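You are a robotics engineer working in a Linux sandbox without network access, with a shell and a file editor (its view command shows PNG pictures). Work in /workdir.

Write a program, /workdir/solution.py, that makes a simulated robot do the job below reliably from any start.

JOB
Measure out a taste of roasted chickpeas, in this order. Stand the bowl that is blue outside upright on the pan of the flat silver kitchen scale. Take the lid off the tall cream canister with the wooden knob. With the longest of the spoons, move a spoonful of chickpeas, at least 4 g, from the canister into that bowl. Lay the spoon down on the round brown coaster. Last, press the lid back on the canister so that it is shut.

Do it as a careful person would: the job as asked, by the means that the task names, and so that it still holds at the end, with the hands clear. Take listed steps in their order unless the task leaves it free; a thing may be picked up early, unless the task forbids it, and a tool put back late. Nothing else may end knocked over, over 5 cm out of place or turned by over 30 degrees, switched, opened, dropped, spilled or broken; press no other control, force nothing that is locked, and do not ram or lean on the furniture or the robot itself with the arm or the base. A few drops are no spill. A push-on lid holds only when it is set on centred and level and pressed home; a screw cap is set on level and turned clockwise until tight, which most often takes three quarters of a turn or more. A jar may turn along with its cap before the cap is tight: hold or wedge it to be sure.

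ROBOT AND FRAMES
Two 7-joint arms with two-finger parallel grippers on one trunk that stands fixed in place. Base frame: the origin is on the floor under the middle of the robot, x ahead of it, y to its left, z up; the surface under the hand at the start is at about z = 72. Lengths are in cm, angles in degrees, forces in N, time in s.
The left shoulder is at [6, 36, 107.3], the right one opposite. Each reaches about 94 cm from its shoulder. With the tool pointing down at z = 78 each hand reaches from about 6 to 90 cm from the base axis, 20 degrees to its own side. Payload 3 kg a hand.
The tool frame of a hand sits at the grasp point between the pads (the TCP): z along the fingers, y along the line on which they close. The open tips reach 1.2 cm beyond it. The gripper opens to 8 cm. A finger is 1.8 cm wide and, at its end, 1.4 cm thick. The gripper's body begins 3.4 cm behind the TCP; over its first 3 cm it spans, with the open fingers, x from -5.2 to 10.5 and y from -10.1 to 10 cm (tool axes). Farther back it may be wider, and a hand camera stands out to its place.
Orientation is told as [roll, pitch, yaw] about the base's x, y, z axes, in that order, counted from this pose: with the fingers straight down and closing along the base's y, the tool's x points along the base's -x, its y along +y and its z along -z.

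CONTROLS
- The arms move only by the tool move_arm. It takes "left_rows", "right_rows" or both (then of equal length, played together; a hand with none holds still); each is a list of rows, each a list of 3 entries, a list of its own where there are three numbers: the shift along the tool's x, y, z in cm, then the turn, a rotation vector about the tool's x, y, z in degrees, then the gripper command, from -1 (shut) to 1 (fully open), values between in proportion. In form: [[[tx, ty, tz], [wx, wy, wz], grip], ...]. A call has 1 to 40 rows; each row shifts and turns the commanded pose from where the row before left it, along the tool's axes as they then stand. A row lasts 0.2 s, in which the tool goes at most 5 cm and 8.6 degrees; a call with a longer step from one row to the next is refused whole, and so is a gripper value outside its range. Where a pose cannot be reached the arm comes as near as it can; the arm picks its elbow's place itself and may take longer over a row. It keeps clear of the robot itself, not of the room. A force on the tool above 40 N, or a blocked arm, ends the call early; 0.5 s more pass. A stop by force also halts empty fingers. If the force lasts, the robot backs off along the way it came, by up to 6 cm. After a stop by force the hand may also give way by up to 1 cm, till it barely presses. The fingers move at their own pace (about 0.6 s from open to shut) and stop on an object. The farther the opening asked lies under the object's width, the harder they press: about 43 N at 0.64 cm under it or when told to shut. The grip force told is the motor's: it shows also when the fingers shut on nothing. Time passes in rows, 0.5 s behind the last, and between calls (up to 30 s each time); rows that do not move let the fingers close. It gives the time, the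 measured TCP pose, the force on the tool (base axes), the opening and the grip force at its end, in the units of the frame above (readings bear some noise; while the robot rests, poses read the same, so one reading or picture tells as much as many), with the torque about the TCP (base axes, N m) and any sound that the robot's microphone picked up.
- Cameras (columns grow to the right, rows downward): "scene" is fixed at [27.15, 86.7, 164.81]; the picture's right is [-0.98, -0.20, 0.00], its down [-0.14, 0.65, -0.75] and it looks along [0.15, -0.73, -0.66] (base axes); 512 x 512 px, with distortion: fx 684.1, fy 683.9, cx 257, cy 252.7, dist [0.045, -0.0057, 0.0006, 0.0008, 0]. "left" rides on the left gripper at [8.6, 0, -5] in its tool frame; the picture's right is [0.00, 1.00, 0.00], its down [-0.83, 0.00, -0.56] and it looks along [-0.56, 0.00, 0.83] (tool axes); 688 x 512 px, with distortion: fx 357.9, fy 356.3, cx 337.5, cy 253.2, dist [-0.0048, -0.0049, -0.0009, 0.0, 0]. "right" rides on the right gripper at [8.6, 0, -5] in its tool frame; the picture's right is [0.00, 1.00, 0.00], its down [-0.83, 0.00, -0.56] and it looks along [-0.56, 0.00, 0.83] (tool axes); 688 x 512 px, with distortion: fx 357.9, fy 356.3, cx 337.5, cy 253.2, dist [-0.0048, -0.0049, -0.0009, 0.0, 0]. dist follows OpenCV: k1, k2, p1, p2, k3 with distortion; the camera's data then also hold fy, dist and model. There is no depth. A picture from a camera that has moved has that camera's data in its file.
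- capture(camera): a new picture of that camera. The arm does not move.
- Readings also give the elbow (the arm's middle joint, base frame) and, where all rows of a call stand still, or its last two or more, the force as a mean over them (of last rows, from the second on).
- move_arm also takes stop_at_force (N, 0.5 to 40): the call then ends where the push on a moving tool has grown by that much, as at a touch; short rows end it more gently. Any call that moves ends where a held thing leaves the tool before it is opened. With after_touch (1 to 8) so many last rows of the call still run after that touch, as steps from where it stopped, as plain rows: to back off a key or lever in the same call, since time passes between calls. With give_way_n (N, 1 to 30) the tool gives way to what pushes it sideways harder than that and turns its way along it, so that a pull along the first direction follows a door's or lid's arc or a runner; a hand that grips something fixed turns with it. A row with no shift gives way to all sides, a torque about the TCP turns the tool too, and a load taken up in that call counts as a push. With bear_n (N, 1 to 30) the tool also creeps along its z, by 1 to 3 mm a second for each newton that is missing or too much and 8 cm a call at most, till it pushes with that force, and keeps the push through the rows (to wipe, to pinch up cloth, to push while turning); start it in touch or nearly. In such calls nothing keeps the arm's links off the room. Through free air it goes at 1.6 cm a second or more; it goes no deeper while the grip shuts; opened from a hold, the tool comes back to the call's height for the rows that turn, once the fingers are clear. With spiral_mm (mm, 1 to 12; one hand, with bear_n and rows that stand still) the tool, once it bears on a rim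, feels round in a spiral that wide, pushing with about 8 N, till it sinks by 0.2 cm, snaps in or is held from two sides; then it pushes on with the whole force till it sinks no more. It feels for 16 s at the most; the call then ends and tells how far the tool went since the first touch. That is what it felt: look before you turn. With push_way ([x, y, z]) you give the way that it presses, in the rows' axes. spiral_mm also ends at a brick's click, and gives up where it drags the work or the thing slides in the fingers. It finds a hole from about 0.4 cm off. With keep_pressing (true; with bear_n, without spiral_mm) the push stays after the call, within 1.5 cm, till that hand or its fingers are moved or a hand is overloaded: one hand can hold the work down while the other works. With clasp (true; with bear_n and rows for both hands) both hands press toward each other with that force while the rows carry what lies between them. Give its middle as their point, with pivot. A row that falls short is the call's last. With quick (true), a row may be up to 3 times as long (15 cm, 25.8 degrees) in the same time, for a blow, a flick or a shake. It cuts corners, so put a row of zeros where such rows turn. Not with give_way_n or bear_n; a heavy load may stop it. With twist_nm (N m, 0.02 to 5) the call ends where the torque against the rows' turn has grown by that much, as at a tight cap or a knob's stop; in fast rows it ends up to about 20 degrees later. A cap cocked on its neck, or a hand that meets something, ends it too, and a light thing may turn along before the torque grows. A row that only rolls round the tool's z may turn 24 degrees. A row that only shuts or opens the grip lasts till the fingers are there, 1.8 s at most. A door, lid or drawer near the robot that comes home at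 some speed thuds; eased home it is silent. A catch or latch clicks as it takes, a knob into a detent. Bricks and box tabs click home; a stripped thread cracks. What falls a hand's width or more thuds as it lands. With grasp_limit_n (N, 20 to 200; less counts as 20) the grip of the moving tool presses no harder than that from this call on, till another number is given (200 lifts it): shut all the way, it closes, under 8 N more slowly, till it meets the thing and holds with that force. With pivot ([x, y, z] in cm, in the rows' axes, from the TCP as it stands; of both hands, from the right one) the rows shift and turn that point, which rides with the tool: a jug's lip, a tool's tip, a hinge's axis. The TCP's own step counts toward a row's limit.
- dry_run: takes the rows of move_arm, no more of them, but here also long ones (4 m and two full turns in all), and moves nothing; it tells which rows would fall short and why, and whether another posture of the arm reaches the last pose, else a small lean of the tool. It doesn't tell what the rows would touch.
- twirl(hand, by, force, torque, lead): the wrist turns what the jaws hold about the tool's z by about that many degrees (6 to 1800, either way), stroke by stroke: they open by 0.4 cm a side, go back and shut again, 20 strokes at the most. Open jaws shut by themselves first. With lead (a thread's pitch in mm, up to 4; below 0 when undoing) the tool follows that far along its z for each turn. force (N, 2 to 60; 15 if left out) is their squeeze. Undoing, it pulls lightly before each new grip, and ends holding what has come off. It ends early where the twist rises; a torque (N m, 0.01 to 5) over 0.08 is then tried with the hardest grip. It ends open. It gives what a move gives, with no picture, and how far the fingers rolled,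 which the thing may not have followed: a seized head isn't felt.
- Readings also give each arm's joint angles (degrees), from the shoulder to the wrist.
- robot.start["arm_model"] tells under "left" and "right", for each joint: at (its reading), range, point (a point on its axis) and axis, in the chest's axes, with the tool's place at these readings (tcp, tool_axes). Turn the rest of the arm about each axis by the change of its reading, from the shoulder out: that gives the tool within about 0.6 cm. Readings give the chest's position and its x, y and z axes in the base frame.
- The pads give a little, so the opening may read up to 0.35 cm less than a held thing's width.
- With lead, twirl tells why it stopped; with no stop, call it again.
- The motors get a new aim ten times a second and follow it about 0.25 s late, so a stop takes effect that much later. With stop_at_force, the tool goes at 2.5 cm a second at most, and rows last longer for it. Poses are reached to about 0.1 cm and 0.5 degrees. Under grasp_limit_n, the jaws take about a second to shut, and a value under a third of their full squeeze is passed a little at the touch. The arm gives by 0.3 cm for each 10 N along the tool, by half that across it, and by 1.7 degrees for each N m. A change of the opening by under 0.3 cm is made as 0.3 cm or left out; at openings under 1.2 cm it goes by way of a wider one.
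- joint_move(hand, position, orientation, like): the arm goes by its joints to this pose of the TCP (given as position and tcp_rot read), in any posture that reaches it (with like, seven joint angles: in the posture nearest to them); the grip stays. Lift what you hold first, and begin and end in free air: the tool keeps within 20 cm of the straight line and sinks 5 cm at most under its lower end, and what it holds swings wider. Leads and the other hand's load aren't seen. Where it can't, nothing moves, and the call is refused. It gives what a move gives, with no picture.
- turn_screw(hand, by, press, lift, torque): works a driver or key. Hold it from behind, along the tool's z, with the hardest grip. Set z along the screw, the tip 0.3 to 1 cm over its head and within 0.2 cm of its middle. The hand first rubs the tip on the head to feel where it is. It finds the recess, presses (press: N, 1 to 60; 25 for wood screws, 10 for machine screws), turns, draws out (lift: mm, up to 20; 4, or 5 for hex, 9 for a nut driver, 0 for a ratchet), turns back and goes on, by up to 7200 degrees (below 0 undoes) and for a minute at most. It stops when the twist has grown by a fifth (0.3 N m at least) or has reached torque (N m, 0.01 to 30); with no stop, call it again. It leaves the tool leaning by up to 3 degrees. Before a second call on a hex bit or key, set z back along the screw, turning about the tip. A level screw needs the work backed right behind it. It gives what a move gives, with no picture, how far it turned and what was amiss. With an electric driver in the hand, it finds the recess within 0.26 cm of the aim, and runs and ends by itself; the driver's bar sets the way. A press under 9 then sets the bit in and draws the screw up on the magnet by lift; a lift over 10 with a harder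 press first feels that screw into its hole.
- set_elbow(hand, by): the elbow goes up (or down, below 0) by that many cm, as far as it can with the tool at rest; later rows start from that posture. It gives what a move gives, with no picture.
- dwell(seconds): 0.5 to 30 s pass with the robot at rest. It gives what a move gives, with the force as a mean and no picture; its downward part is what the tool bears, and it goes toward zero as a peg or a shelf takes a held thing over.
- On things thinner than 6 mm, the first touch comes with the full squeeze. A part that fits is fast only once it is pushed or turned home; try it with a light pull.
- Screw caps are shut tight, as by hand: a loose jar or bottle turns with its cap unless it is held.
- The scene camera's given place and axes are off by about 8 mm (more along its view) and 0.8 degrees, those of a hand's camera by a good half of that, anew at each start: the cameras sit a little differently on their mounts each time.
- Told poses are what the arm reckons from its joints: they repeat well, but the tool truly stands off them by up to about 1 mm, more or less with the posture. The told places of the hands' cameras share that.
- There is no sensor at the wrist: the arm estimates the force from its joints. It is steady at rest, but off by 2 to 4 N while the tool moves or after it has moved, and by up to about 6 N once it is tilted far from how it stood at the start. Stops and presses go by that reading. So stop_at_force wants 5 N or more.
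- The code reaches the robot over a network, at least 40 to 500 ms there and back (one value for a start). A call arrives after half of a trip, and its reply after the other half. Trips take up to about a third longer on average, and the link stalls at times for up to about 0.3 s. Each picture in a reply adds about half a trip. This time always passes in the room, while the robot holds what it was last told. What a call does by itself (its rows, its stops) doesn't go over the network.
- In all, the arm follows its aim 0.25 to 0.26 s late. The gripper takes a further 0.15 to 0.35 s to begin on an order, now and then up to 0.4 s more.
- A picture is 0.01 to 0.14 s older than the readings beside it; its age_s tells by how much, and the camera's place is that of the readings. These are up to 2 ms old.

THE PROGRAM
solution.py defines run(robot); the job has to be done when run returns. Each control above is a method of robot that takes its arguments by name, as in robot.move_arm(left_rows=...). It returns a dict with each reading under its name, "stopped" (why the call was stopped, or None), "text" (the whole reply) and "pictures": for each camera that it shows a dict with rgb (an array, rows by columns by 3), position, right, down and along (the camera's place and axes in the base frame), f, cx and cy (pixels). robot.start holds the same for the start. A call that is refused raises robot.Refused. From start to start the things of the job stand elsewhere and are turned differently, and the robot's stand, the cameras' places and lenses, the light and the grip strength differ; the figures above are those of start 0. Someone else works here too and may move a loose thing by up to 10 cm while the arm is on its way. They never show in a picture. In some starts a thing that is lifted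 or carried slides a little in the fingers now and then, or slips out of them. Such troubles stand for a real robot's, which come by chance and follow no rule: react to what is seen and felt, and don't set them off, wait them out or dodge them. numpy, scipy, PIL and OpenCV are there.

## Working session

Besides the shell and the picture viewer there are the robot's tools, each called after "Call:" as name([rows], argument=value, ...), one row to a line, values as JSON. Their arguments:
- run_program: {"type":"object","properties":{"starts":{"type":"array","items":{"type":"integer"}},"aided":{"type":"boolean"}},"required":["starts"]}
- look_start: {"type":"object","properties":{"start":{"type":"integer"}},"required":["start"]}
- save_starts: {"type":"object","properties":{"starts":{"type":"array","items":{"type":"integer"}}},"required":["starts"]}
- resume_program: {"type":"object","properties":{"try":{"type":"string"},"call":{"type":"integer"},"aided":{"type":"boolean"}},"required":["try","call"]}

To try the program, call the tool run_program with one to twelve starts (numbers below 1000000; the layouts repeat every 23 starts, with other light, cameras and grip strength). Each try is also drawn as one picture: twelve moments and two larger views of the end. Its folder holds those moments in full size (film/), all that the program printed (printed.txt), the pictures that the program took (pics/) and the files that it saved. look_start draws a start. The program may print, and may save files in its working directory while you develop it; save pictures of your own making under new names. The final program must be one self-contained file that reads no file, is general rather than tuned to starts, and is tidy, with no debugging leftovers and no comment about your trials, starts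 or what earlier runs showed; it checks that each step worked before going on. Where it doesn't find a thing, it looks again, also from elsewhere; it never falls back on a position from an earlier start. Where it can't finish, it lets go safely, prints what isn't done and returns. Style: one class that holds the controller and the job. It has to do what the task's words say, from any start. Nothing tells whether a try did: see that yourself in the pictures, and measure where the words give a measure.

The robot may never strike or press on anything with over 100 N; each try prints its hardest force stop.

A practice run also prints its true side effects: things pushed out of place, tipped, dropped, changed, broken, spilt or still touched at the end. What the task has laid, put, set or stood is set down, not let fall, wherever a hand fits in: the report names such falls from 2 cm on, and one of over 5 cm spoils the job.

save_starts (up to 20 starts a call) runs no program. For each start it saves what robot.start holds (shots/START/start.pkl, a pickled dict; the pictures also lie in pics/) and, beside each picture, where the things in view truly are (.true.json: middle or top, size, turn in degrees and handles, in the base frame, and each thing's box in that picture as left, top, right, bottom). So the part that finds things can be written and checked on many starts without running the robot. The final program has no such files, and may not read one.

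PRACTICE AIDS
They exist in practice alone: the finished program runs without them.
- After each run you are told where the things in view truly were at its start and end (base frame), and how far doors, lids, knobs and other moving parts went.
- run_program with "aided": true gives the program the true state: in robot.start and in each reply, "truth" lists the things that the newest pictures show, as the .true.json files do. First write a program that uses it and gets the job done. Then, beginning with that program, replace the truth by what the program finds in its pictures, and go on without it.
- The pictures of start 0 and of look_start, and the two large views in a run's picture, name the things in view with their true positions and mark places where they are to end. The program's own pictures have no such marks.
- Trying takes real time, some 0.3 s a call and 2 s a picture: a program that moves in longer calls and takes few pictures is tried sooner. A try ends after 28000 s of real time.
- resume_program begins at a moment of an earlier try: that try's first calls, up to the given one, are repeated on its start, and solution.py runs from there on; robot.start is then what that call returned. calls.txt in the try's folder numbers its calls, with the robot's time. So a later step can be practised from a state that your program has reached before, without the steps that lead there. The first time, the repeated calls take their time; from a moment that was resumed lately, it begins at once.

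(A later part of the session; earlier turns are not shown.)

```bash
cd /workdir; cat src/e_job.py
```

```text
    def fill_depth(self, view):
        """How far under the canister's rim its plain wall gives way to chickpeas."""
        canister, depths = self.things["canister"], np.arange(2.0, 9.0, 0.1)
        wall = np.array([lathe((5.1, CANISTER_HEIGHT - depth)) for depth in depths])
        eye = place(inv(canister), view["camera"][:3, 3])
        mouth = eye + (wall - eye) * (eye[2] - CANISTER_HEIGHT) / (eye[2] - wall[..., 2:])
        seen = np.hypot(mouth[..., 0], mouth[..., 1]) < 4.4
        red = view["log"][..., 0]
        grain = np.abs(cv2.GaussianBlur(red, (0, 0), 1.0) - cv2.GaussianBlur(red, (0, 0), 2.0))
        rough = (self.sample(grain, self.project(view, place(canister, wall))) * seen).sum(1) / (seen.sum(1) + 1e-6)
        return depths[np.argmax(rough > (rough.min() + np.percentile(rough, 75)) / 2)]

    def read_display(self, view):
        """The three digits that the scale shows, or NaN if they aren't clear."""
        x, y = np.mgrid[21:-21:-1, 49:-22:-1] / 16
        pixels = self.project(view, place(self.things["scale"] @ DISPLAY, np.dstack([x, y, 0 * x])))
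        ink = -self.sample(np.float32(view["picture"]["rgb"]).mean(2), pixels)
        match = np.array([cv2.matchTemplate(ink, digit, cv2.TM_CCOEFF_NORMED) for digit in DIGITS])
        match = np.array(np.split(match, 3, axis=2))
        row, column = np.unravel_index(match.max(1).sum(0).argmax(), match.shape[2:])
        match = match[..., row, column]
        return float(match.argmax(1) @ (100, 10, 1)) if match.max(1).min() > 0.8 else np.nan

    def guesses(self, view, name):
        """Poses in which a thing may be that isn't where it was."""
        known = self.things[name]
        guesses = [guess for foot in {TABLE, TABLE + PAN[2, 3], self.ground(name, known)}
                   for _, guess in self.candidates(view, name, foot) if self.ground(name, guess) == foot]
        if name == "spoon" and self.spoon_fell:
            guesses = [guess for guess in guesses if self.clearance(place(guess, BODY[name]), LOW_THINGS).min() > -2]
            guesses += [self.things[vessel] @ turn(z=yaw) @ shift(y=aside) @ leaning
                        for vessel, leaning in LEANING for yaw in range(0, 360, 6) for aside in (-1.8, 0, 1.8)]
        return [guess for guess in guesses if apart(guess, known) < 25]

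    def look(self, name, askew=False):
        """Update a thing's pose from a new picture; gives the picture, or None if the thing isn't seen."""
        view, known = self.snap(self.hand), self.things[name]
        askew = askew or tilt(known) > 3

        def refine(guess):
            loose = (ROLLED if tilt(guess) < 3 else PITCHED) if name == "spoon" else ASKEW if askew else UPWARD
            return (guess, *self.fit(view, name, guess, FREEDOM[name] + loose))

        finds = [refine(known)]
        if finds[0][2] < 0.7:
            finds += map(refine, self.guesses(view, name))
        guess, pose, support, edges = max(finds, key=lambda find: find[2] * min(len(find[3]), 100))
        unmoved = guess is known or alike(pose, known, 1.0, FREEDOM[name][5] or 180)
        if support < (0.45 if unmoved else 0.6) or len(edges) < 36:
            return None
        if name == "spoon":
            self.spoon_rolled = tilt(guess) < 3 and abs(pose[2, 1]) > np.sin(np.radians(9))
            pose = levelled(pose, guess[2, 3]) if tilt(guess) < 3 else pose
        elif not askew:
            pose[2, 3] = guess[2, 3]
        elif tilt(pose) < 6:
            foot = self.ground(name, pose)
            pose = levelled(pose, foot if abs(pose[2, 3] - foot) < 0.7 else pose[2, 3])
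        if name == "lid" and self.lid_is_on() and pose[2, 3] == TABLE + LID_SEAT:
            self.things["canister"] = shift(*pose[:2, 3], TABLE)
        self.things[name] = pose
        return view

    def lookouts(self, point, heights):
        """Bring the camera over a point, to another side of it at each turn of the loop; a full spoon stays level."""
        cost = np.zeros(len(HEADINGS))
        outlook = shift(z=-18) @ POUR[0] @ inv(self.in_hand) if self.laden else LOOK_DOWN
        for height in heights:
            poses = shift(*point) @ HEADINGS @ shift(4, 6, height) @ outlook
            best = self.roomiest(poses[:, None], cost=cost)
            cost += np.roll(0.5 * np.abs(np.linspace(-1, 1, len(cost))), best)
            self.travel(poses[best])
            yield

    def inspect(self, name, heights=(28, 32, 36), askew=False):
        """Look at a thing from above, from one side after another till it is seen; gives the picture."""
        for _ in self.lookouts(place(self.things[name], (0, 0, SOLID[name][3])), heights):
            view = self.look(name, askew)
            if view:
                return view
        raise RuntimeError(f"the {name} is not to be seen")

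    def find(self, name, askew=False):
        """Look for a thing from here and, if need be, from other places."""
        return self.look(name, askew) or self.inspect(name, askew=askew)

    def search(self, name):
        """Look for a thing that has got away from the fingers, beginning with the surface under it."""
        pose = self.things[name]
        self.things[name] = levelled(pose, self.ground(name, pose))
        self.find(name, askew=True)

    def spoon_is_leaning(self):
        return tilt(self.things["spoon"]) > 10

    def side_views(self):
        """Pictures of the spoon from its two sides, as far as the hand gets there."""
        spoon = levelled(self.things["spoon"], self.things["spoon"][2, 3])
        sides, yaws = np.array(list(itertools.product((0, 180), (-20, 0, 15, 165, 180, 200)))).T
        poses = np.array([spoon @ turn(z=side) @ shift(0, 17, 27) @ turn(z=yaw) @ LOOK_DOWN
                          for side, yaw in zip(sides, yaws)])
        sight = np.linspace(place(spoon, SPOON_HOLLOW), (poses @ CAMERA)[:, :3, 3], 12)[2:]
        cost = -merit(np.maximum(self.clearance(sight, LOW_THINGS).min(0), 0))
        for _ in range(2):
            best = self.roomiest(poses[:, None], cost=cost)
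            cost += 3 * (sides == sides[best]) * (1 + (np.abs(yaws - yaws[best]) < 90))
            self.travel(poses[best])
            yield self.snap(self.hand)

    def spoon_is_upturned(self):
        """Whether the spoon lies hollow down, which only a look from its side tells."""
        self.inspect("spoon")
        view, spoon = next(self.side_views()), self.things["spoon"]
        upright, upturned = (self.fit(view, "spoon", pose, FREEDOM["spoon"] + ROLLED, 1.5)[1]
                             for pose in (spoon, spoon @ UPTURN))
        return upturned > upright

    def weigh(self):
        """The grams that the scale shows, or NaN if its display can't be read from any side."""
        for _ in self.lookouts(place(self.things["scale"] @ DISPLAY, (-4, 0, 0)), (26, 24, 28)):
            view = self.look("scale")
            grams = self.read_display(view) if view else np.nan
            if not np.isnan(grams):
                return grams
        return np.nan

    def survey(self):
        """Find all things with both cameras, calibrate these, and map the clutter."""
        views, self.things = [], {}
        for lap in range(3):
            for x, y, z, yaw, pitch in SURVEY:
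                goals = {hand: self.stance(hand, x - 5 * lap, y + 5 * lap, z + 3 * lap, yaw, pitch) for hand in HANDS}
                self.play({hand: self.route(hand, [goals[hand]], far=True) for hand in HANDS})
                views += [self.snap(hand) for hand in HANDS]
            self.identify(views)
            if len(self.things) == len(SHAPES):
                break
        else:
            raise RuntimeError("not found: " + ", ".join(set(SHAPES) - set(self.things)))
        self.calibrate(views)
        self.map_clutter(views)
        points = np.vstack([place(pose, BODY[name]) for name, pose in self.things.items()])
        points = points[points[:, 2] < TABLE + 2, :2]
        self.table_box = points.min(0), points.max(0)

    # ------------------------------------------------------------------ handling

    def take(self, name, plan):
        """Grasp a thing with the hand and grip that `plan` gives, and follow it if it is moved."""
        for _ in range(4):
            hand, grip = plan()
            self.use(hand)
            self.opening[hand] = GAP[name]
            planned = self.things[name]
            self.travel(shift(z=HOVER) @ self.things[name] @ grip)
            self.find(name)
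            if alike(planned, self.things[name], 1.5, 25) and self.descend(name, grip) and self.grasp(name):
                return
        raise RuntimeError(f"the {name} could not be grasped")

    def lower(self, goal, beyond):
        """Go down to a pose, and a little beyond it, till a touch; gives the height that is left over the pose.

        The force reading is noisy, so a touch that comes too early counts only if it comes twice.
        """
        short = self.tool()[2, 3] - goal[2, 3]
        for _ in range(2):
            self.move([shift(z=short - 0.4) @ goal, shift(z=-beyond) @ goal], 0.25, stop_at_force=6)
            short = self.tool()[2, 3] - goal[2, 3]
            if short < 0.4:
                break
        return short

    def level_spoon(self, goal):
        """Press the handle flat with the shut fingers, since a spoon that is gripped aslant flips over."""
        self.set_jaws(0.0)
        self.lower(goal, 0.0)
        self.go([shift(z=3) @ goal], 0.5)
        self.set_jaws(GAP["spoon"])
        return self.look("spoon")

    def descend(self, name, grip):
        """Lower the open fingers round a thing; False if it has gone or something is in the way."""
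        goal = self.things[name] @ grip
        self.travel(shift(z=HOVER - 3) @ goal)
        there = self.move([shift(z=3) @ goal], 0.5, stop_at_force=GUARD_N) and self.look(name)
        if there and name == "spoon" and self.spoon_rolled and alike(goal, self.things[name] @ grip, 0.8, 5):
            there = self.level_spoon(self.things[name] @ grip)
        if there and alike(goal, self.things[name] @ grip, 0.8, 5):
            short = self.lower(self.things[name] @ grip, 1.0 if name == "spoon" else 0.0)
            if name == "spoon" and short < 2.2:
                self.things[name] = shift(z=max(short, 0)) @ self.things[name]
                self.rise(0.15)
                return True
            if short < 0.4:
                return True
        self.rise(HOVER - 3)
        self.find(name)
        return False

    def grasp(self, name):
        """Shut the fingers and note how the thing lies in them; False if they don't have it."""
        self.set_jaws(0.0)
        narrowest, widest = GRIP_WIDTH[name]
        if narrowest < self.reading[self.hand + "_gripper_width"] < widest:
            known = self.things[name]
            view = self.snap(self.hand)
            pose, support, _ = self.fit(view, name, known, SHOVED[name])
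            if support > 0.4:
                pose[2, 3] = known[2, 3]
                self.held, self.in_hand, self.droop = name, inv(self.tool()) @ pose, 0.0
                self.hold_bias = inv(self.fit_held(view, self.in_hand, SLIDE[name])[0]) @ self.in_hand
                return True
        self.set_jaws(GAP[name])
        self.rise(HOVER)
        self.search(name)
        return False

    def fit_held(self, view, in_hand, freedom):
        """Refine the held thing's pose in the tool's frame; gives it, its support and the number of its edges."""
        pose, support, edges = self.fit(view, self.held, self.tool() @ in_hand, freedom, 0.5, inv(in_hand) @ PINCH)
        return inv(self.tool()) @ pose, support, len(edges)

    def check_hold(self):
        """See whether the held thing has swung or slid in the fingers, and allow for that.

        A heaped spoon shows no clear outline, so it is taken to lie as it did when it was empty.
        """
        if self.held == "spoon" and self.good_grip and self.reading[self.hand + "_gripper_width"] < 0.4:
            self.good_grip, self.laden, self.spoon_fell = False, False, True
            raise RuntimeError("the spoon has flipped in the fingers")
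        if self.laden:
            return
        view, slide, before = self.snap(self.hand), np.array(SLIDE[self.held]), self.in_hand
        expected = before @ inv(self.hold_bias)
        best = 1.15 * np.prod(self.fit_held(view, expected, 0.01 * slide)[1:])
        for x, y, back in SLIPS[self.held]:
            pose, support, count = self.fit_held(view, swing(x, y) @ expected @ shift(-back), slide)
            evidence = support * count * (1 - abs(y) / 125 - back / 20)
            if support > 0.5 and evidence > best:
                best, self.in_hand = evidence, pose @ self.hold_bias
        self.things[self.held] = self.tool() @ self.in_hand
        if self.held == "spoon":
            self.droop += rotvec(self.in_hand @ inv(before))[1]

    def laying_grip(self):
        """The tool's pose in the held thing's frame as that is laid down; its base presses a drooping spoon back."""
        return inv(self.in_hand) @ swing(0, self.droop)

    def holding(self, poses):
        """The tool poses that bring the held thing to poses."""
        return poses @ np.where(poses[..., 2:3, 3:] < TABLE + 6, self.laying_grip(), inv(self.in_hand))

    def carry(self, pose):
        goal, body = self.holding(pose), BODY[self.held]
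        sag = place(pose, body)[:, 2].min() - place(goal @ self.in_hand, body)[:, 2].min()
        self.travel(shift(z=max(sag, 0)) @ goal)

    def best_heading(self, target, path=np.eye(4)[None], ignore=()):
        """The turn about a target's axis at which the held thing is best led along a path there."""
        return target @ HEADINGS[self.roomiest(self.holding(target @ HEADINGS[:, None] @ path), ignore)]

    def hover(self, base, aim, height):
        """Carry the held thing over the pose that `aim` gives on the thing `base`, and follow that if it is moved."""
        for _ in range(5):
            planned, hold, pose = self.things[base], self.in_hand, aim()
            self.carry(shift(z=height) @ pose)
            self.check_hold()
            self.find(base)
            if alike(planned, self.things[base], 1.0, 10) and alike(hold, self.in_hand, 5.0, 8):
                pose = self.things[base] @ inv(planned) @ pose
                self.carry(shift(z=height) @ pose)
                return pose
        raise RuntimeError(f"the {base} does not stay in its place")

    def release(self):
        name, self.held = self.held, None
        self.set_jaws(GAP[name])
        self.go([shift(z=3) @ self.tool(), shift(z=HOVER) @ self.tool()], 1.5)

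    def set_down(self, pose):
        """Lower the held thing from just above a pose till it rests there, and let go."""
        name = self.held
        if self.lower(self.holding(pose), 0.0 if name == "spoon" else 1.5) > 1.5:
            raise RuntimeError(f"something is in the way of the {name}")
        self.release()
        self.things[name] = levelled(pose, pose[2, 3])
        self.find(name, askew=True)

    def put_aside(self, next_hand, next_grip, reserved=None):
        pose = self.free_place(next_hand, next_grip, reserved)
        self.carry(shift(z=3.0 if self.held == "spoon" else 1.8) @ pose)
        self.check_hold()
        self.set_down(pose)

    # ------------------------------------------------------------------ the job

    def bowl_is_on_pan(self):
        bowl = self.things["bowl"]
        return alike(bowl, self.things["scale"] @ PAN, 3.0 if self.spoonfuls else 2.2) and tilt(bowl) < 6

    def lid_is_on(self):
        return self.held != "lid" and alike(self.things["lid"], shift(z=LID_SEAT) @ self.things["canister"], 0.8)

    def stand_bowl(self):
        """Stand the bowl on the pan unless it is there, and weigh it while it is empty."""
        if not self.held and not self.bowl_is_on_pan():
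            self.take("bowl", lambda: self.plan_transfer("bowl", RIM_GRIPS, self.pan_place(), "scale"))
            self.rise(3.4, 1.0)
            self.check_hold()
        if self.held:
            self.set_down(self.hover("scale", lambda: self.best_heading(self.pan_place(), ignore=("scale",)), 1.8))
        if not self.spoonfuls:
            self.empty_grams = self.weigh()
        if not self.bowl_is_on_pan():
            raise RuntimeError("the bowl does not stand upright in the middle of the pan")

    def take_lid(self):
        seat = shift(z=LID_SEAT) @ self.things["canister"]
        self.take("lid", lambda: self.plan_transfer("lid", [KNOB_GRIP], seat, "canister"))
        self.rise(2.5, 0.4)
        self.check_hold()

    def open_canister(self):
        """Lay the lid on the table, and see how full the canister is."""
        if not self.held and self.things["lid"][2, 3] > TABLE + 5:
            self.take_lid()
            if self.last_sound != "pop" and not self.look("canister"):
                self.set_down(levelled(self.things["lid"], TABLE + LID_SEAT))
                raise RuntimeError("the lid did not come off")
        if self.held:
            self.put_aside(self.hand, self.laying_grip(), self.spoon_space())
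        self.fill = self.fill_depth(self.inspect("canister", (21, 26, 31)))

    def turn_spoon_over(self):
        """Hold an upturned spoon on its side and pass it to the other hand, which takes it from its proper top."""
        self.travel(MEETING @ turn(x=-90 * SIDE[self.hand]) @ DOWN)
        self.in_hand, self.hold_bias = self.in_hand @ UPTURN, np.eye(4)
        self.check_hold()
        spoon, grip, free = self.things["spoon"], inv(self.in_hand), OTHER[self.hand]
        self.in_hand = self.in_hand @ inv(UPTURN)
        x = grip[0, 3] + (4 if grip[0, 3] < -3 else -4)
        goal = spoon @ shift(x, 0, np.interp(x, *HANDLE.T[::2]) + 0.2) @ turn(z=180 * (grip[0, 0] > 0)) @ DOWN
        self.opening[free] = OPEN / 2
        self.play({free: self.route(free, [goal @ shift(z=-6)], far=True)})
        if self.play({free: self.route(free, [goal], 0.5)}, stop_at_force=GUARD_N):
            self.opening[free] = 0.0
            self.play({free: [goal] * 3})
            if 0.4 < self.reading[free + "_gripper_width"] < GRIP_WIDTH["spoon"][1]:
                self.hand, free, self.in_hand, self.droop = free, self.hand, inv(goal) @ spoon, 0.0
        self.opening[free] = OPEN / 2
        self.play({free: [self.tool(free)] * 3})
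        self.play({free: self.route(free, [self.tool(free) @ shift(z=-10), self.stance(free, *PARKED)], far=True)})

    def drag_spoon(self):
        """Pull a spoon that is hemmed in toward the open, with the shut fingers pressed on it."""
        hand, touch, pull = self.plan_drag()
        self.use(hand)
        self.opening[hand] = 0.0
        self.travel(shift(z=HOVER) @ touch)
        if self.move([shift(z=3) @ touch], 0.5, stop_at_force=GUARD_N) and self.lower(touch, 1.0) < 2.2:
            self.move([pull @ self.tool()], 0.4, bear_n=5)
        self.rise(HOVER, 1.5)
        self.inspect("spoon")

    def take_leaning_spoon(self, grips, scooping):
        """Lift the spoon out of the vessel in which it leans; only several pictures tell how steeply it does."""
        views = [self.snap(self.hand), *self.side_views()]
        finds = [self.triangulate(views, "spoon", self.things["spoon"] @ turn(y=pitch), FREEDOM["spoon"] + PROPPED)
                 for pitch in (0, -7, 7, -14)]
        spoon = max(finds, key=lambda find: find[1])[0]
        upturned = tilt(spoon) > 90
        spoon = self.things["spoon"] = spoon @ inv(UPTURN) if upturned else spoon
        hand, grip, free = self.plan_spoon(grips, scooping)
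        self.good_grip = free and not (upturned and scooping)
        if not self.good_grip:
            hand, grip, _ = self.any_spoon_grip(END_GRIPS)
        self.use(hand)
        self.opening[hand] = OPEN / 2
        self.travel(shift(z=6) @ spoon @ grip)
        self.move([spoon @ shift(z=-0.4) @ grip], 0.4, stop_at_force=GUARD_N)
        self.set_jaws(0.0)
        if not 0.4 < self.reading[hand + "_gripper_width"] < GRIP_WIDTH["spoon"][1]:
            raise RuntimeError("the spoon could not be grasped")
        self.held, self.in_hand, self.hold_bias, self.droop = "spoon", inv(self.tool()) @ spoon, np.eye(4), 0.0
        self.rise(9.0, 0.5)
        pose, support, _ = self.fit_held(self.snap(hand), self.in_hand, np.array([0.5, 0.3, 0.3, 6, 4, 3]))
        self.in_hand = pose if support > 0.6 else self.in_hand

    def take_lying_spoon(self, grips, scooping):
        """Lift the spoon in one of these grips if it can be, else in any, and turn it hollow up if it is to scoop."""
        upturned = scooping and self.spoon_fell and self.spoon_is_upturned()

        def plan():
            for _ in range(4):
                hand, grip, free = self.plan_spoon(grips, scooping)
                self.good_grip = free and not upturned
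                if not self.good_grip:
                    hand, grip, free = self.any_spoon_grip(CARRY_GRIPS)
                if free:
                    return hand, grip
                self.drag_spoon()
            raise RuntimeError("there is no room to grip the spoon")

        self.take("spoon", plan)
        self.rise(3.0, 1.0)
        if upturned:
            self.turn_spoon_over()

    def take_spoon(self, scooping):
        """Get the spoon into a hand that can do what is left; if need be, it is first laid down elsewhere."""
        grips = SCOOP_GRIPS if scooping else np.vstack([SCOOP_GRIPS, CARRY_GRIPS[::2]])
        for _ in range(5):
            if self.held:
                self.put_aside(*self.plan_spoon(grips, scooping)[:2])
            if self.spoon_is_leaning():
                self.inspect("spoon")
            take = self.take_leaning_spoon if self.spoon_is_leaning() else self.take_lying_spoon
            take(grips, scooping)
            self.check_hold()
            if self.good_grip:
                return
        raise RuntimeError("the spoon can't be taken as it is needed")

    def lead_spoon(self, poses, step, spin, **options):
        """Lead the spoon by its tip; after a touch it goes on a little higher. False if it doesn't get through."""
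        tip = SPOON_TIP[:3, 3]
        for lift in (0.0, 0.4, 0.8):
            if self.move(self.holding(shift(z=lift) @ poses), step, spin, place(self.in_hand, tip), **options):
                return True
            gaps = place(poses, [tip])[:, 0] - place(self.things["spoon"], tip)
            poses = poses[np.linalg.norm(gaps, axis=1).argmin():]
        return False

    def scoop(self):
        """Dig a spoonful out of the canister and bring it level over the rim."""
        path = scoop_path(self.fill + DIG + 0.4 * self.spoonfuls)
        level = self.hover(
            "canister", lambda: self.best_heading(self.things["canister"], path, ("canister",)) @ path[0], 0.5)
        path = level @ inv(path[0]) @ path
        entered = self.lead_spoon(path[1:2], 1.0, 6.0) and self.lead_spoon(path[2:3], 0.5, 3.0, stop_at_force=GUARD_N)
        if entered:
            self.lead_spoon(path[3:6], 0.4, 3.0, stop_at_force=10)
        if not entered or not self.lead_spoon(path[6:], 0.4, 3.0, stop_at_force=10):
            self.rise(self.fill + DIG + 3, 1.0)
            raise RuntimeError("the spoon met something in the canister")
        self.laden = True

    def pour(self):
        """Tip the spoon out low in the bowl."""
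        level = self.hover("bowl", lambda: self.best_heading(self.things["bowl"], POUR, ("bowl",)) @ POUR[0], 2.0)
        path = level @ inv(POUR[0]) @ POUR
        poured = self.lead_spoon(path, 0.6, 4.0, stop_at_force=GUARD_N)
        if poured:
            self.lead_spoon(np.array([shift(z=0.8) @ path[-1], path[-1]] * 2), 1.0, 4.0)
        self.stay(3)
        self.rise(7.0)
        self.laden, self.good_grip, self.grams = False, False, None
        self.spoonfuls += 1
        if not poured:
            raise RuntimeError("the spoon met something in the bowl")

    def enough_served(self):
        """Whether the scale shows enough with the spoon off it; if it can't be read, a second spoonful makes sure."""
        if self.grams is None:
            if not self.held:
                self.take_spoon(False)
                self.good_grip = False
            self.grams = self.weigh() - self.empty_grams
        return self.spoonfuls > 1 if np.isnan(self.grams) else self.grams >= WANTED_GRAMS

    def serve(self):
        """Spoon chickpeas into the bowl till there are enough."""
        while not self.enough_served():
            if self.spoonfuls >= MOST_SPOONFULS:
                raise RuntimeError(f"only {self.grams:.0f} g are in the bowl")
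            if not (self.held and self.good_grip):
                self.take_spoon(True)
            if not self.laden:
                self.scoop()
            self.pour()

    def spoon_is_on_coaster(self):
        points = place(inv(self.things["coaster"]) @ self.things["spoon"], [(0, 0, 0), (SPOON_HOLLOW[0], 0, 0)])
        return not self.held and all(np.linalg.norm(points, axis=1) < (3.8, 5.0))

    def rest_spoon(self):
        """Lay the spoon with its hollow and its middle on the coaster."""
        rest = SPOON_REST[None]
        if not self.spoon_is_on_coaster():
            if not self.held or self.spoon_room(self.hand, self.laying_grip()[None], "coaster", rest) < LEAST_ROOM:
                self.take_spoon(False)
            self.set_down(self.hover(
                "coaster", lambda: self.best_heading(self.things["coaster"], rest, ("coaster",)) @ SPOON_REST, 3.0))
        self.find("coaster")
        if not self.spoon_is_on_coaster():
            raise RuntimeError("the spoon does not lie on the coaster")

    def shut_canister(self):
        """Set the lid on and press it till it snaps home."""
        if not self.held:
            self.take_lid()
        seat = self.hover("canister", lambda: self.best_heading(shift(z=LID_SEAT) @ self.things["canister"],
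                                                                ignore=("canister",)), 4.5)
        self.last_sound = None
        self.move([shift(z=3) @ self.holding(seat), shift(z=-0.6) @ self.holding(seat)], 0.25, stop_at_force=8)
        if self.things["lid"][2, 3] > seat[2, 3] + 0.6:
            self.stay(5, bear_n=12, spiral_mm=7)
        if self.last_sound != "snap":
            self.stay(8, bear_n=30)
        self.release()
        self.find("lid", askew=True)
        if self.last_sound != "snap" or not self.lid_is_on():
            raise RuntimeError("the lid has not snapped shut")

    def withdraw(self):
        """Set down what is still held and take the hand away."""
        if self.held:
            self.put_aside(self.hand, self.laying_grip())
        if self.clutter is not None:
            self.park()

    def recover(self, trouble):
        """Get the hand clear after a mishap, and see where a thing that slipped out has come to lie."""
        if "out of reach" in trouble and not self.laden and self.held != "bowl":
            self.unwind()
        elif self.held:
            self.rise(2.0, 1.0)
        elif self.tool()[2, 3] < TABLE + 22 or self.lost:
            if self.lost == "bowl" and self.reading[self.hand + "_gripper_width"] > 0.2:
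                sink = max(self.things["bowl"][2, 3] - TABLE - 2.4, 0.1)
                self.move([shift(z=-sink) @ self.tool()], 0.4, stop_at_force=5)
            self.set_jaws(max(self.opening[self.hand], GAP["spoon"]))
            self.rise(8.0, 1.5)
        if self.lost:
            self.spoon_fell |= self.lost == "spoon"
            self.search(self.lost)
            self.lost = None

    def attempt(self, step):
        """Do a step, and again after a mishap; False if it fails each time."""
        trouble = ""
        for _ in range(12):
            try:
                if trouble:
                    self.recover(trouble)
                step()
                return True
            except (RuntimeError, self.robot.Refused) as error:
                trouble = f"Trouble: {error}."
                print(trouble)
        return False

    def run(self):
        """Do the steps in their order, and tell what has come of it."""
        steps = [(self.survey, "find the things"), (self.stand_bowl, "stand the bowl on the scale"),
                 (self.open_canister, "take the lid off"), (self.serve, "spoon the chickpeas into the bowl"),
                 (self.rest_spoon, "lay the spoon on the coaster"), (self.stand_bowl, "leave the bowl on the scale"),
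                 (self.shut_canister, "press the lid on"), (self.withdraw, "take the hand away")]
        while steps and self.attempt(steps[0][0]):
            steps.pop(0)
        if steps:
            self.attempt(self.withdraw)
            print("Not done: " + ", ".join(words for _, words in steps[:-1] or steps) + ".")
        elif np.isnan(self.grams):
            print("Done, but the weight of the chickpeas could not be read.")
        else:
            print(f"Done, with {self.grams:.0f} g of chickpeas in the bowl.")


def run(robot):
    TasteJob(robot).run()
```

```bash
cd /workdir; cat src/d_vision.py; cat dev/vt.py; cat dev/resume.py; cat dev/build.sh; ls runs/056_start177/pics | head -70
```

```text
    # ------------------------------------------------------------------ seeing

    def snap(self, hand):
        """A new picture with its camera data and a mask of the fingers."""
        picture = self.robot.capture(camera=hand)["pictures"][hand]
        told = np.eye(4)
        told[:3] = np.column_stack([picture[key] for key in ("right", "down", "along", "position")])
        told[:3, :3] = Rotation.from_matrix(told[:3, :3]).as_matrix()
        rgb = np.asarray(picture["rgb"], np.float32)
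        view = {"hand": hand, "told": told, "camera": told @ self.mount_error[hand], "picture": picture,
                "log": np.log(cv2.GaussianBlur(rgb, (0, 0), 0.7) + 20), "hidden": np.zeros(rgb.shape[:2], np.uint8)}
        half = self.reading[hand + "_gripper_width"] / 2
        for side in (-1, 1):
            self.hide(view, view["hidden"], place(self.tool(hand), (FINGER + (0, half, 0)) * (1, side, 1)))
        return view

    @staticmethod
    def project(view, points, camera=None):
        """Pixels at which points show in a picture."""
        local = place(inv(view["camera"] if camera is None else camera), points)
        lens = view["picture"]
        depth = np.maximum(local[..., 2], 0.5)
        x, y = local[..., 0] / depth, local[..., 1] / depth
        k1, k2, p1, p2, k3 = lens["dist"]
        r2 = np.minimum(x * x + y * y, 2.0)
        gain = 1 + r2 * (k1 + r2 * (k2 + r2 * k3))
        return np.stack([lens["cx"] + lens["f"] * (x * gain + 2 * p1 * x * y + p2 * (r2 + 2 * x * x)),
                         lens["cy"] + lens["fy"] * (y * gain + 2 * p2 * x * y + p1 * (r2 + 2 * y * y))], -1)

    def hide(self, view, mask, points):
        hull = cv2.convexHull(np.round(self.project(view, points)).astype(np.int32))
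        cv2.fillConvexPoly(mask, hull, 1)
        cv2.polylines(mask, [hull], True, 1, 7)

    def screened(self, view, name, top):
        """Mask of the fingers and of the things that may hide a thing whose top is at this height."""
        mask = view["hidden"].copy()
        for other, pose in self.things.items():
            if name not in (other, self.held) and (other == self.held or pose[2, 3] + SOLID[other][3] > top + 1):
                for part in SHAPES[other]:
                    self.hide(view, mask, place(pose, part[0]))
        return mask

    @staticmethod
    def sample(image, pixels, outside=0.0):
        pixels = pixels.astype(np.float32)
        return cv2.remap(image, pixels[..., 0], pixels[..., 1], cv2.INTER_LINEAR,
                         borderMode=cv2.BORDER_CONSTANT, borderValue=(outside,) * 4)

    @staticmethod
    def trace(flat, points, spacing):
        """Evenly spaced points on the hull of a flattened body, with outward normals."""
        corners = cv2.convexHull(flat.astype(np.float32), returnPoints=False)[:, 0]
        corners = np.append(corners, corners[0])
        sides = np.diff(flat[corners], axis=0)
        lengths = np.linalg.norm(sides, axis=1) + 1e-9
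        ends = np.cumsum(lengths)
        count = int(np.clip(ends[-1] / spacing, 24, 160))
        at = (np.arange(count) + 0.5) * ends[-1] / count
        side = np.searchsorted(ends, at)
        back = ((ends[side] - at) / lengths[side])[:, None]
        traced = points[corners[side]] * back + points[corners[side + 1]] * (1 - back)
        return traced, sides[side, ::-1] * (1, -1) / lengths[side, None], flat[corners].astype(np.float32)

    def outline(self, flatten, name, spacing):
        """For each part of a thing, the points and normals of its visible outline."""
        parts = SHAPES[name]
        traced = [self.trace(flatten(part[0]), part[0], spacing) for part in parts]
        result = []
        for index, (points, normals, _) in enumerate(traced):
            keep = np.ones(len(points), bool)
            if parts[index][3]:
                probes = flatten(points) + 0.3 * spacing * normals
                for other in traced[:index] + traced[index + 1:]:
                    keep &= [cv2.pointPolygonTest(other[2], tuple(map(float, p)), False) < 0 for p in probes]
            result.append((points[keep], normals[keep]))
        return result

    def edges(self, view, name, pose, reach, hidden):
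        """Search up to `reach` cm across a thing's outline for edges in the picture."""
        px_per_cm = view["picture"]["f"] / np.linalg.norm(pose[:3, 3] - view["camera"][:3, 3])
        span = int(np.clip(reach * px_per_cm, 3, 45))
        steps = np.arange(-span - 1, span + 2)
        found = []
        outline = self.outline(lambda points: self.project(view, place(pose, points)), name, 4.0)
        for index, (points, normals) in enumerate(outline):
            contrast = SHAPES[name][index][1]
            pixels = self.project(view, place(pose, points))
            seen = np.zeros(0, bool)
            if len(points):
                seen = self.sample(hidden, pixels[:, None] + normals[:, None] * [[-3], [3]], 1).max(1) == 0
            if not seen.any():
                continue
            points, normals, pixels = points[seen], normals[seen], pixels[seen]
            line = pixels[:, None] + steps[:, None] * normals[:, None]
            aside = normals[:, None, ::-1] * (1, -1)
            colours = sum(self.sample(view["log"], line + k * aside, np.nan) for k in (-1.5, 0, 1.5)) / 3
            drop, sharp = (np.nan_to_num((c[:, :-2] - c[:, 2:]) @ contrast) for c in (colours, np.exp(colours)))
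            if contrast is MIRROR:
                drop, sharp = np.maximum(drop, -0.6 * drop), np.maximum(sharp, -0.6 * sharp)
            inner = steps[2:-2]
            peak = (drop[:, 1:-1] >= drop[:, :-2]) & (drop[:, 1:-1] > drop[:, 2:])
            score = peak * drop[:, 1:-1] * np.exp(-0.7 * (inner / span) ** 2)
            near = np.abs(inner - inner[score.argmax(1), None]) <= 2
            rows, best = np.arange(len(points)), (near * sharp[:, 1:-1]).argmax(1)
            a, b, c = (sharp[rows, best + k] for k in range(3))
            offset = inner[best] + np.clip(0.5 * (c - a) / np.maximum(2 * b - a - c, 1e-6), -1, 1)
            found.append(np.c_[points, normals, pixels + offset[:, None] * normals,
                               score.max(1) > 0.07, np.full(len(points), index)])
        return np.vstack(found) if found else np.zeros((0, 9))

    def misfit(self, view, pose, edges, camera=None):
        pixels = self.project(view, place(pose, edges[:, :3]), camera)
        return ((pixels - edges[:, 5:7]) * edges[:, 3:5]).sum(1)

    def fit(self, view, name, start, freedom, reach=0.8, pivot=np.eye(4)):
        """Refine a pose on the picture's edges.

        `freedom` tells how far each of the six coordinates of the frame `pivot` on the thing may be
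        off. Gives the pose, the share of the visible outline that lies on edges, and those edges.
        """
        basis = np.diag(freedom)[:, np.nonzero(freedom)[0]]
        hidden = self.screened(view, name, start[2, 3] + SOLID[name][3])
        px_per_cm = view["picture"]["f"] / np.linalg.norm(start[:3, 3] - view["camera"][:3, 3])

        def moved(x):
            return start @ pivot @ nudge(basis @ x) @ inv(pivot)

        x = np.zeros(basis.shape[1])
        for span in (reach, reach / 2, 0.2, 0.2):
            edges = self.edges(view, name, moved(x), span, hidden)
            strong = edges[edges[:, 7] > 0]
            if len(strong) < 20:
                return start, 0.0, strong
            width = max(0.6, 0.2 * span * px_per_cm)
            for _ in range(4):
                error = self.misfit(view, moved(x), strong)
                slope = np.column_stack([self.misfit(view, moved(x + step), strong) - error
                                         for step in 1e-3 * np.eye(len(x))]) / 1e-3
                weighted = slope.T / (1 + (error / width) ** 2)
                x = x - np.linalg.solve(weighted @ slope + 4 * np.eye(len(x)), weighted @ error + 4 * x)
        agree = (edges[:, 7] > 0) & (np.abs(self.misfit(view, moved(x), edges)) < max(1.2, 0.13 * px_per_cm))
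        parts = [agree[edges[:, 8] == index] for index in range(len(SHAPES[name]))]
        shares = [part.mean() for part in parts if len(part) >= 20] or [0.0]
        return moved(x), float(min(agree.mean(), np.mean(shares))), edges[agree]

    def triangulate(self, views, name, pose, freedom):
        """Refine a pose on pictures from different places; gives it with its support in all of them."""

        def errors(x):
            return np.concatenate([self.misfit(view, pose @ nudge(freedom * x), edges) for view, edges in seen] + [x])

        for reach in (1.2, 0.8, 0.5):
            finds = [(view, *self.fit(view, name, pose, freedom, reach)) for view in views]
            seen = [(view, edges) for view, _, support, edges in finds if support > 0.5]
            pose = pose @ nudge(freedom * optimize.least_squares(errors, np.zeros(6), loss="soft_l1").x)
        return pose, sum(self.fit(view, name, pose, 0.01 * freedom, 0.3)[1] for view in views)

    @staticmethod
    def floor_grid(cell, z):
        x, y = np.meshgrid(np.arange(AREA[0], AREA[1], cell), np.arange(AREA[2], AREA[3], cell), indexing="ij")
        return np.dstack([x, y, np.full_like(x, z)])

    def edge_maps(self, view, contrast, z, cell):
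        """How well the picture, laid on a level plane, shows an edge in each of 16 directions."""
        pixels = self.project(view, self.floor_grid(cell, z))
        flat = self.sample(cv2.GaussianBlur(view["log"] @ np.float32(contrast), (0, 0), 0.7), pixels)
        seen = cv2.erode(1 - self.sample(view["hidden"], pixels, 1), np.ones((5, 5), np.uint8))
        dx, dy = (-cv2.Sobel(flat, cv2.CV_32F, axis, 1 - axis) / 4 for axis in (0, 1))
        size = np.hypot(dx, dy) + 1e-6
        strength = seen * size ** 2 / (size ** 2 + 0.15 ** 2)
        maps = []
        for angle in np.arange(16) * np.pi / 8:
            along = (np.float32(np.cos(angle)) * dx + np.float32(np.sin(angle)) * dy) / size
            along = np.maximum(along, -0.85 * along if contrast is MIRROR else 0)
            maps.append(cv2.dilate(strength * along ** 4, np.ones((3, 3), np.uint8)))
        return maps

    def candidates(self, view, name, foot):
        """Likely poses of a thing that stands at height `foot`, from a search of the whole picture."""
        cell, pad = 0.25, 60
        layers = []
        for part, (points, normals) in zip(SHAPES[name], self.outline(lambda p: p[:, :2], name, 0.6)):
            if part[2] is not None:
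                maps = [np.pad(m, pad) for m in self.edge_maps(view, part[1], foot + part[2], cell)]
                every = 1 + len(points) // 48
                layers.append((maps, points[::every], np.degrees(np.arctan2(*normals[::every, ::-1].T))))
        rows, cols = np.array(layers[0][0][0].shape) - 2 * pad
        best, best_yaw = np.zeros((2, rows, cols), np.float32)
        for yaw in range(0, 360, 3) if FREEDOM[name][5] else [0]:
            score = np.ones((rows, cols), np.float32)
            for maps, points, angles in layers:
                total = np.zeros_like(score)
                offsets = np.round(place(turn(z=yaw), points)[:, :2] / cell).astype(int) + pad
                for (i, j), way in zip(offsets, np.round((angles + yaw) / 22.5).astype(int) % 16):
                    total += maps[way][i:i + rows, j:j + cols]
                score *= total / len(points)
            best_yaw[score > best] = yaw
            best = np.maximum(best, score)
        best = cv2.GaussianBlur(best, (0, 0), 0.7) ** (1 / len(layers))
        poses = []
        while len(poses) < 3 and best.max() > 0.25:
            i, j = np.unravel_index(best.argmax(), best.shape)
            pose = shift(AREA[0] + i * cell, AREA[2] + j * cell, foot) @ turn(z=best_yaw[i, j])
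            poses.append((float(best[i, j]), pose))
            best[max(i - 12, 0):i + 13, max(j - 12, 0):j + 13] = 0
        return poses

    def identify(self, views):
        """Place each thing where the pictures agree best that it stands."""
        for name in ("bowl", "scale", "coaster", "spoon", "lid"):
            foot = TABLE + LID_SEAT * (name == "lid")
            finds = [find for view in views for find in self.candidates(view, name, foot)]
            merits = [sum(score ** 4 for score, other in finds if alike(pose, other, 3.0, 20.0)) for _, pose in finds]
            if max(merits, default=0) > 0.1:
                leader = finds[np.argmax(merits)][1]
                self.things[name] = max((find for find in finds if alike(leader, find[1], 3.0, 20.0)),
                                        key=lambda find: find[0])[1]
        if "lid" in self.things:
            self.things["canister"] = self.things["lid"] @ shift(z=-LID_SEAT)

    def calibrate(self, views):
        """Correct both cameras' mounts, and the things' poses, so that all pictures agree."""
        names = [name for name in self.things if name != "canister"]
        spread = np.concatenate([(0.4, 0.4, 0.4, 0.3, 0.3, 0.3)] * 2 + [FREEDOM[name] for name in names])
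        start, x = [np.eye(4), np.eye(4)] + [self.things[name] for name in names], np.zeros((spread > 0).sum())

        def poses(x):
            deltas = np.zeros(len(spread))
            deltas[spread > 0] = x * spread[spread > 0]
            return dict(zip([*HANDS, *names], (p @ nudge(d) for p, d in zip(start, deltas.reshape(-1, 6)))))

        def errors(x):
            now = poses(x)
            return np.concatenate([self.misfit(view, now[name], edges, view["told"] @ now[view["hand"]])
                                   for view, name, edges in seen] + [3 * x])

        for reach in (2.0, 0.8):
            seen = []
            for view, name in itertools.product(views, names):
                _, support, edges = self.fit(view, name, self.things[name], FREEDOM[name] + reach * UPWARD, reach)
                if support > 0.5:
                    seen.append((view, name, edges))
            x = optimize.least_squares(errors, x, loss="soft_l1", f_scale=reach, max_nfev=12).x
            found = poses(x)
            self.mount_error = {hand: found.pop(hand) for hand in HANDS}
            self.things.update(found, canister=found["lid"] @ shift(z=-LID_SEAT))
            for view in views:
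                view["camera"] = view["told"] @ self.mount_error[view["hand"]]

    @staticmethod
    def covered(view):
        """Where a picture shows something other than the dark, plain table."""
        colour = cv2.GaussianBlur(view["log"], (0, 0), 1.5)
        colour -= np.median(colour[view["hidden"] == 0], axis=0)
        mask = (colour.mean(2) > 0.7) | (np.abs(colour[..., 0] - colour[..., 1]) > 0.1)
        labels, _ = ndimage.label(1 - cv2.morphologyEx(np.uint8(mask), cv2.MORPH_CLOSE, np.ones((13, 13), np.uint8)))
        return np.uint8(labels != np.bincount(labels[labels > 0]).argmax())

    def map_clutter(self, views):
        """Distance to whatever else stands around: the space through which no picture sees bare table."""
        cells = np.stack([self.floor_grid(CELL, TABLE + (k + 0.5) * CELL) for k in range(20)], 2)
        filled, empty = np.zeros((2, *cells.shape[:3]), int)
        for view in views:
            known = view["hidden"].copy()
            for name, pose in self.things.items():
                self.hide(view, known, place(pose, BODY[name]))
            pixels = self.project(view, cells).reshape(len(cells), -1, 2)
            masks = 1 - known, self.covered(view)
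            seen, covered = (self.sample(mask, pixels).reshape(filled.shape) for mask in masks)
            filled += seen & covered
            empty += seen & (1 - covered)
        labels, _ = ndimage.label((filled > 1) & (empty == 0))
        standing = np.isin(labels, labels[:, :, :2]) & (labels > 0)
        for level in range(1, cells.shape[2]):
            standing[..., level] |= standing[..., level - 1] & (empty[..., level] == 0)
        standing[0, 0, 0] = True
        standing = np.pad(standing, ((0, 0), (0, 0), (0, 8)))
        self.clutter = CELL * (ndimage.distance_transform_edt(~standing) - ndimage.distance_transform_edt(standing))
import sys,time,pickle,json,glob,os
exec(''.join(open(f).read() for f in sorted(glob.glob('/workdir/src/*.py'))))
from geo import truth,start
class Fake:
    Refused=KeyError
    def __init__(s,n): s.start=start(n%23)
def V(n=0): return TasteJob(Fake(n))
NAMES={'bowl':'rinsing bowl','scale':'kitchen scale pan','coaster':'coaster','canister':'chickpea canister','lid':'lid','spoon':'spoon'}
def tpose(T,name):
    t=T[NAMES[name]]
    if name=='scale': return shift(t['top'][0]-1.8,t['top'][1],72)
    return shift(t['centre'][0],t['centre'][1],72 if name in('canister','bowl') and t['centre'][2]-t['size'][2]/2<72.1 else t['centre'][2]-t['size'][2]/2)@turn(z=t['yaw'] if name=='spoon' else 0)
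def load(v,f):
    d=pickle.load(open(f,'rb')); p=d['pic']
    h=d.get('hand') or min(HANDS,key=lambda h:np.linalg.norm(np.array(d['read'][h+'_position'])-p['position']))
    v.reading=d['read']; v.robot.capture=lambda camera:{'pictures':{h:p}}; v.hand=h
    if 'things' in d: v.things=dict(d['things']); v.held=d['held']; v.mount_error=d['mount']
    return v.snap(h),{t['name']:t for t in (d['truth'] or [])}
def draw(v,view,items,k=1):
    im=cv2.resize(view['picture']['rgb'][...,::-1],None,fx=k,fy=k,interpolation=cv2.INTER_CUBIC)
    for c in cv2.findContours(view['hidden'],cv2.RETR_LIST,cv2.CHAIN_APPROX_SIMPLE)[0]: cv2.polylines(im,[c*k],True,(255,0,255),1)
    for name,pose in items:
        for pts,_ in v.outline(lambda p:v.project(view,place(pose,p)),name,4.0):
            for u in v.project(view,place(pose,pts)): cv2.circle(im,tuple(np.round((u+0.5)*k-0.5).astype(int)),0 if k<3 else 1,(0,255,0),-1)
    return im
def crop(v,view,name,pose,size=300):
    u=v.project(view,place(pose,np.vstack([p[0] for p in SHAPES[name]]))); c=(u.min(0)+u.max(0))/2; w=(u.max(0)-u.min(0)).max()*1.12
    k=size/w; M=np.array([[k,0,size/2-k*c[0]],[0,k,size/2-k*c[1]]])
    im=cv2.warpAffine(view['picture']['rgb'][...,::-1].copy(),M,(size,size),flags=cv2.INTER_CUBIC)
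    for pts,_ in v.outline(lambda p:v.project(view,place(pose,p)),name,8/k):
        for p in v.project(view,place(pose,pts)): cv2.circle(im,tuple(np.round(M@[*p,1]).astype(int)),0,(0,255,0),-1)
    return im
def mosaic(ims,cols,out):
    ims=ims+[ims[0]*0]*(-len(ims)%cols)
    cv2.imwrite(out,np.vstack([np.hstack(ims[i:i+cols]) for i in range(0,len(ims),cols)]))
# resume.py run_start pNN "code"  -> solution.py that restores the state saved with that picture and runs code
import sys,pickle,zlib,base64,subprocess,numpy as np
r='/workdir/runs/'+sys.argv[1].replace('_','_start')
d=pickle.load(open(f'{r}/p{int(sys.argv[2]):02d}.pkl','rb')); _,cl,box,_=pickle.load(open(r+'/survey.pkl','rb'))
st=dict(things=d['things'],held=d['held'],in_hand=d['in_hand'],hold_bias=d['bias'],droop=d.get('droop',0.0),mount_error=d['mount'],hand=d['hand'],table_box=box,clutter=np.round(cl*4).clip(-127,127).astype(np.int8))
from geo import start
home={h+k:list(map(float,start(int(sys.argv[1].split('_')[1])%23)[h+k])) for h in('left','right') for k in('_position','_tcp_rot','_joint angles')}
subprocess.run(['/workdir/dev/build.sh'])
code='\n'.join('        '+l for l in sys.argv[3].split('\n'))
open('/workdir/solution.py','a').write(f'''
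import zlib,base64
def run(robot):
    j=Debug(robot); j.__dict__.update(pickle.loads(zlib.decompress(base64.b64decode({base64.b64encode(zlib.compress(pickle.dumps(st)))!r})))); j.clutter=j.clutter/4; j.robot.start={{**robot.start,**{home!r}}}
    j.opening={{h:(0.0 if j.held and h==j.hand else robot.start[h+'_gripper_width']) for h in HANDS}}
    try:
{code}
    except Exception as e:
        print(traceback.format_exc()[-600:])
    print(j.notes)
''')
#!/bin/bash
cd /workdir; cat src/*.py > solution.py; [ "$1" = final ] || cat dev/debug.py >> solution.py; python3 -c "import solution"; wc -l solution.py
000_left.json
000_left.png
000_right.json
000_right.png
000_scene.json
000_scene.png
002_left.json
002_left.png
003_right.json
003_right.png
006_left.json
006_left.png
007_right.json
007_right.png
009_left.json
009_left.png
011_right.json
011_right.png
015_left.json
015_left.png
019_left.json
019_left.png
023_left.json
023_left.png
026_left.json
026_left.png
046_left.json
046_left.png
049_left.json
049_left.png
052_left.json
052_left.png
057_left.json
057_left.png
059_left.json
059_left.png
063_left.json
063_left.png
065_left.json
065_left.png
069_left.json
069_left.png
072_left.json
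072_left.png
075_left.json
075_left.png
079_left.json
079_left.png
082_left.json
082_left.png
085_left.json
085_left.png
088_left.json
088_left.png
091_left.json
091_left.png
095_left.json
095_left.png
097_left.json
097_left.png
101_left.json
101_left.png
104_left.json
104_left.png
107_left.json
107_left.png
111_left.json
111_left.png
113_left.json
113_left.png
```

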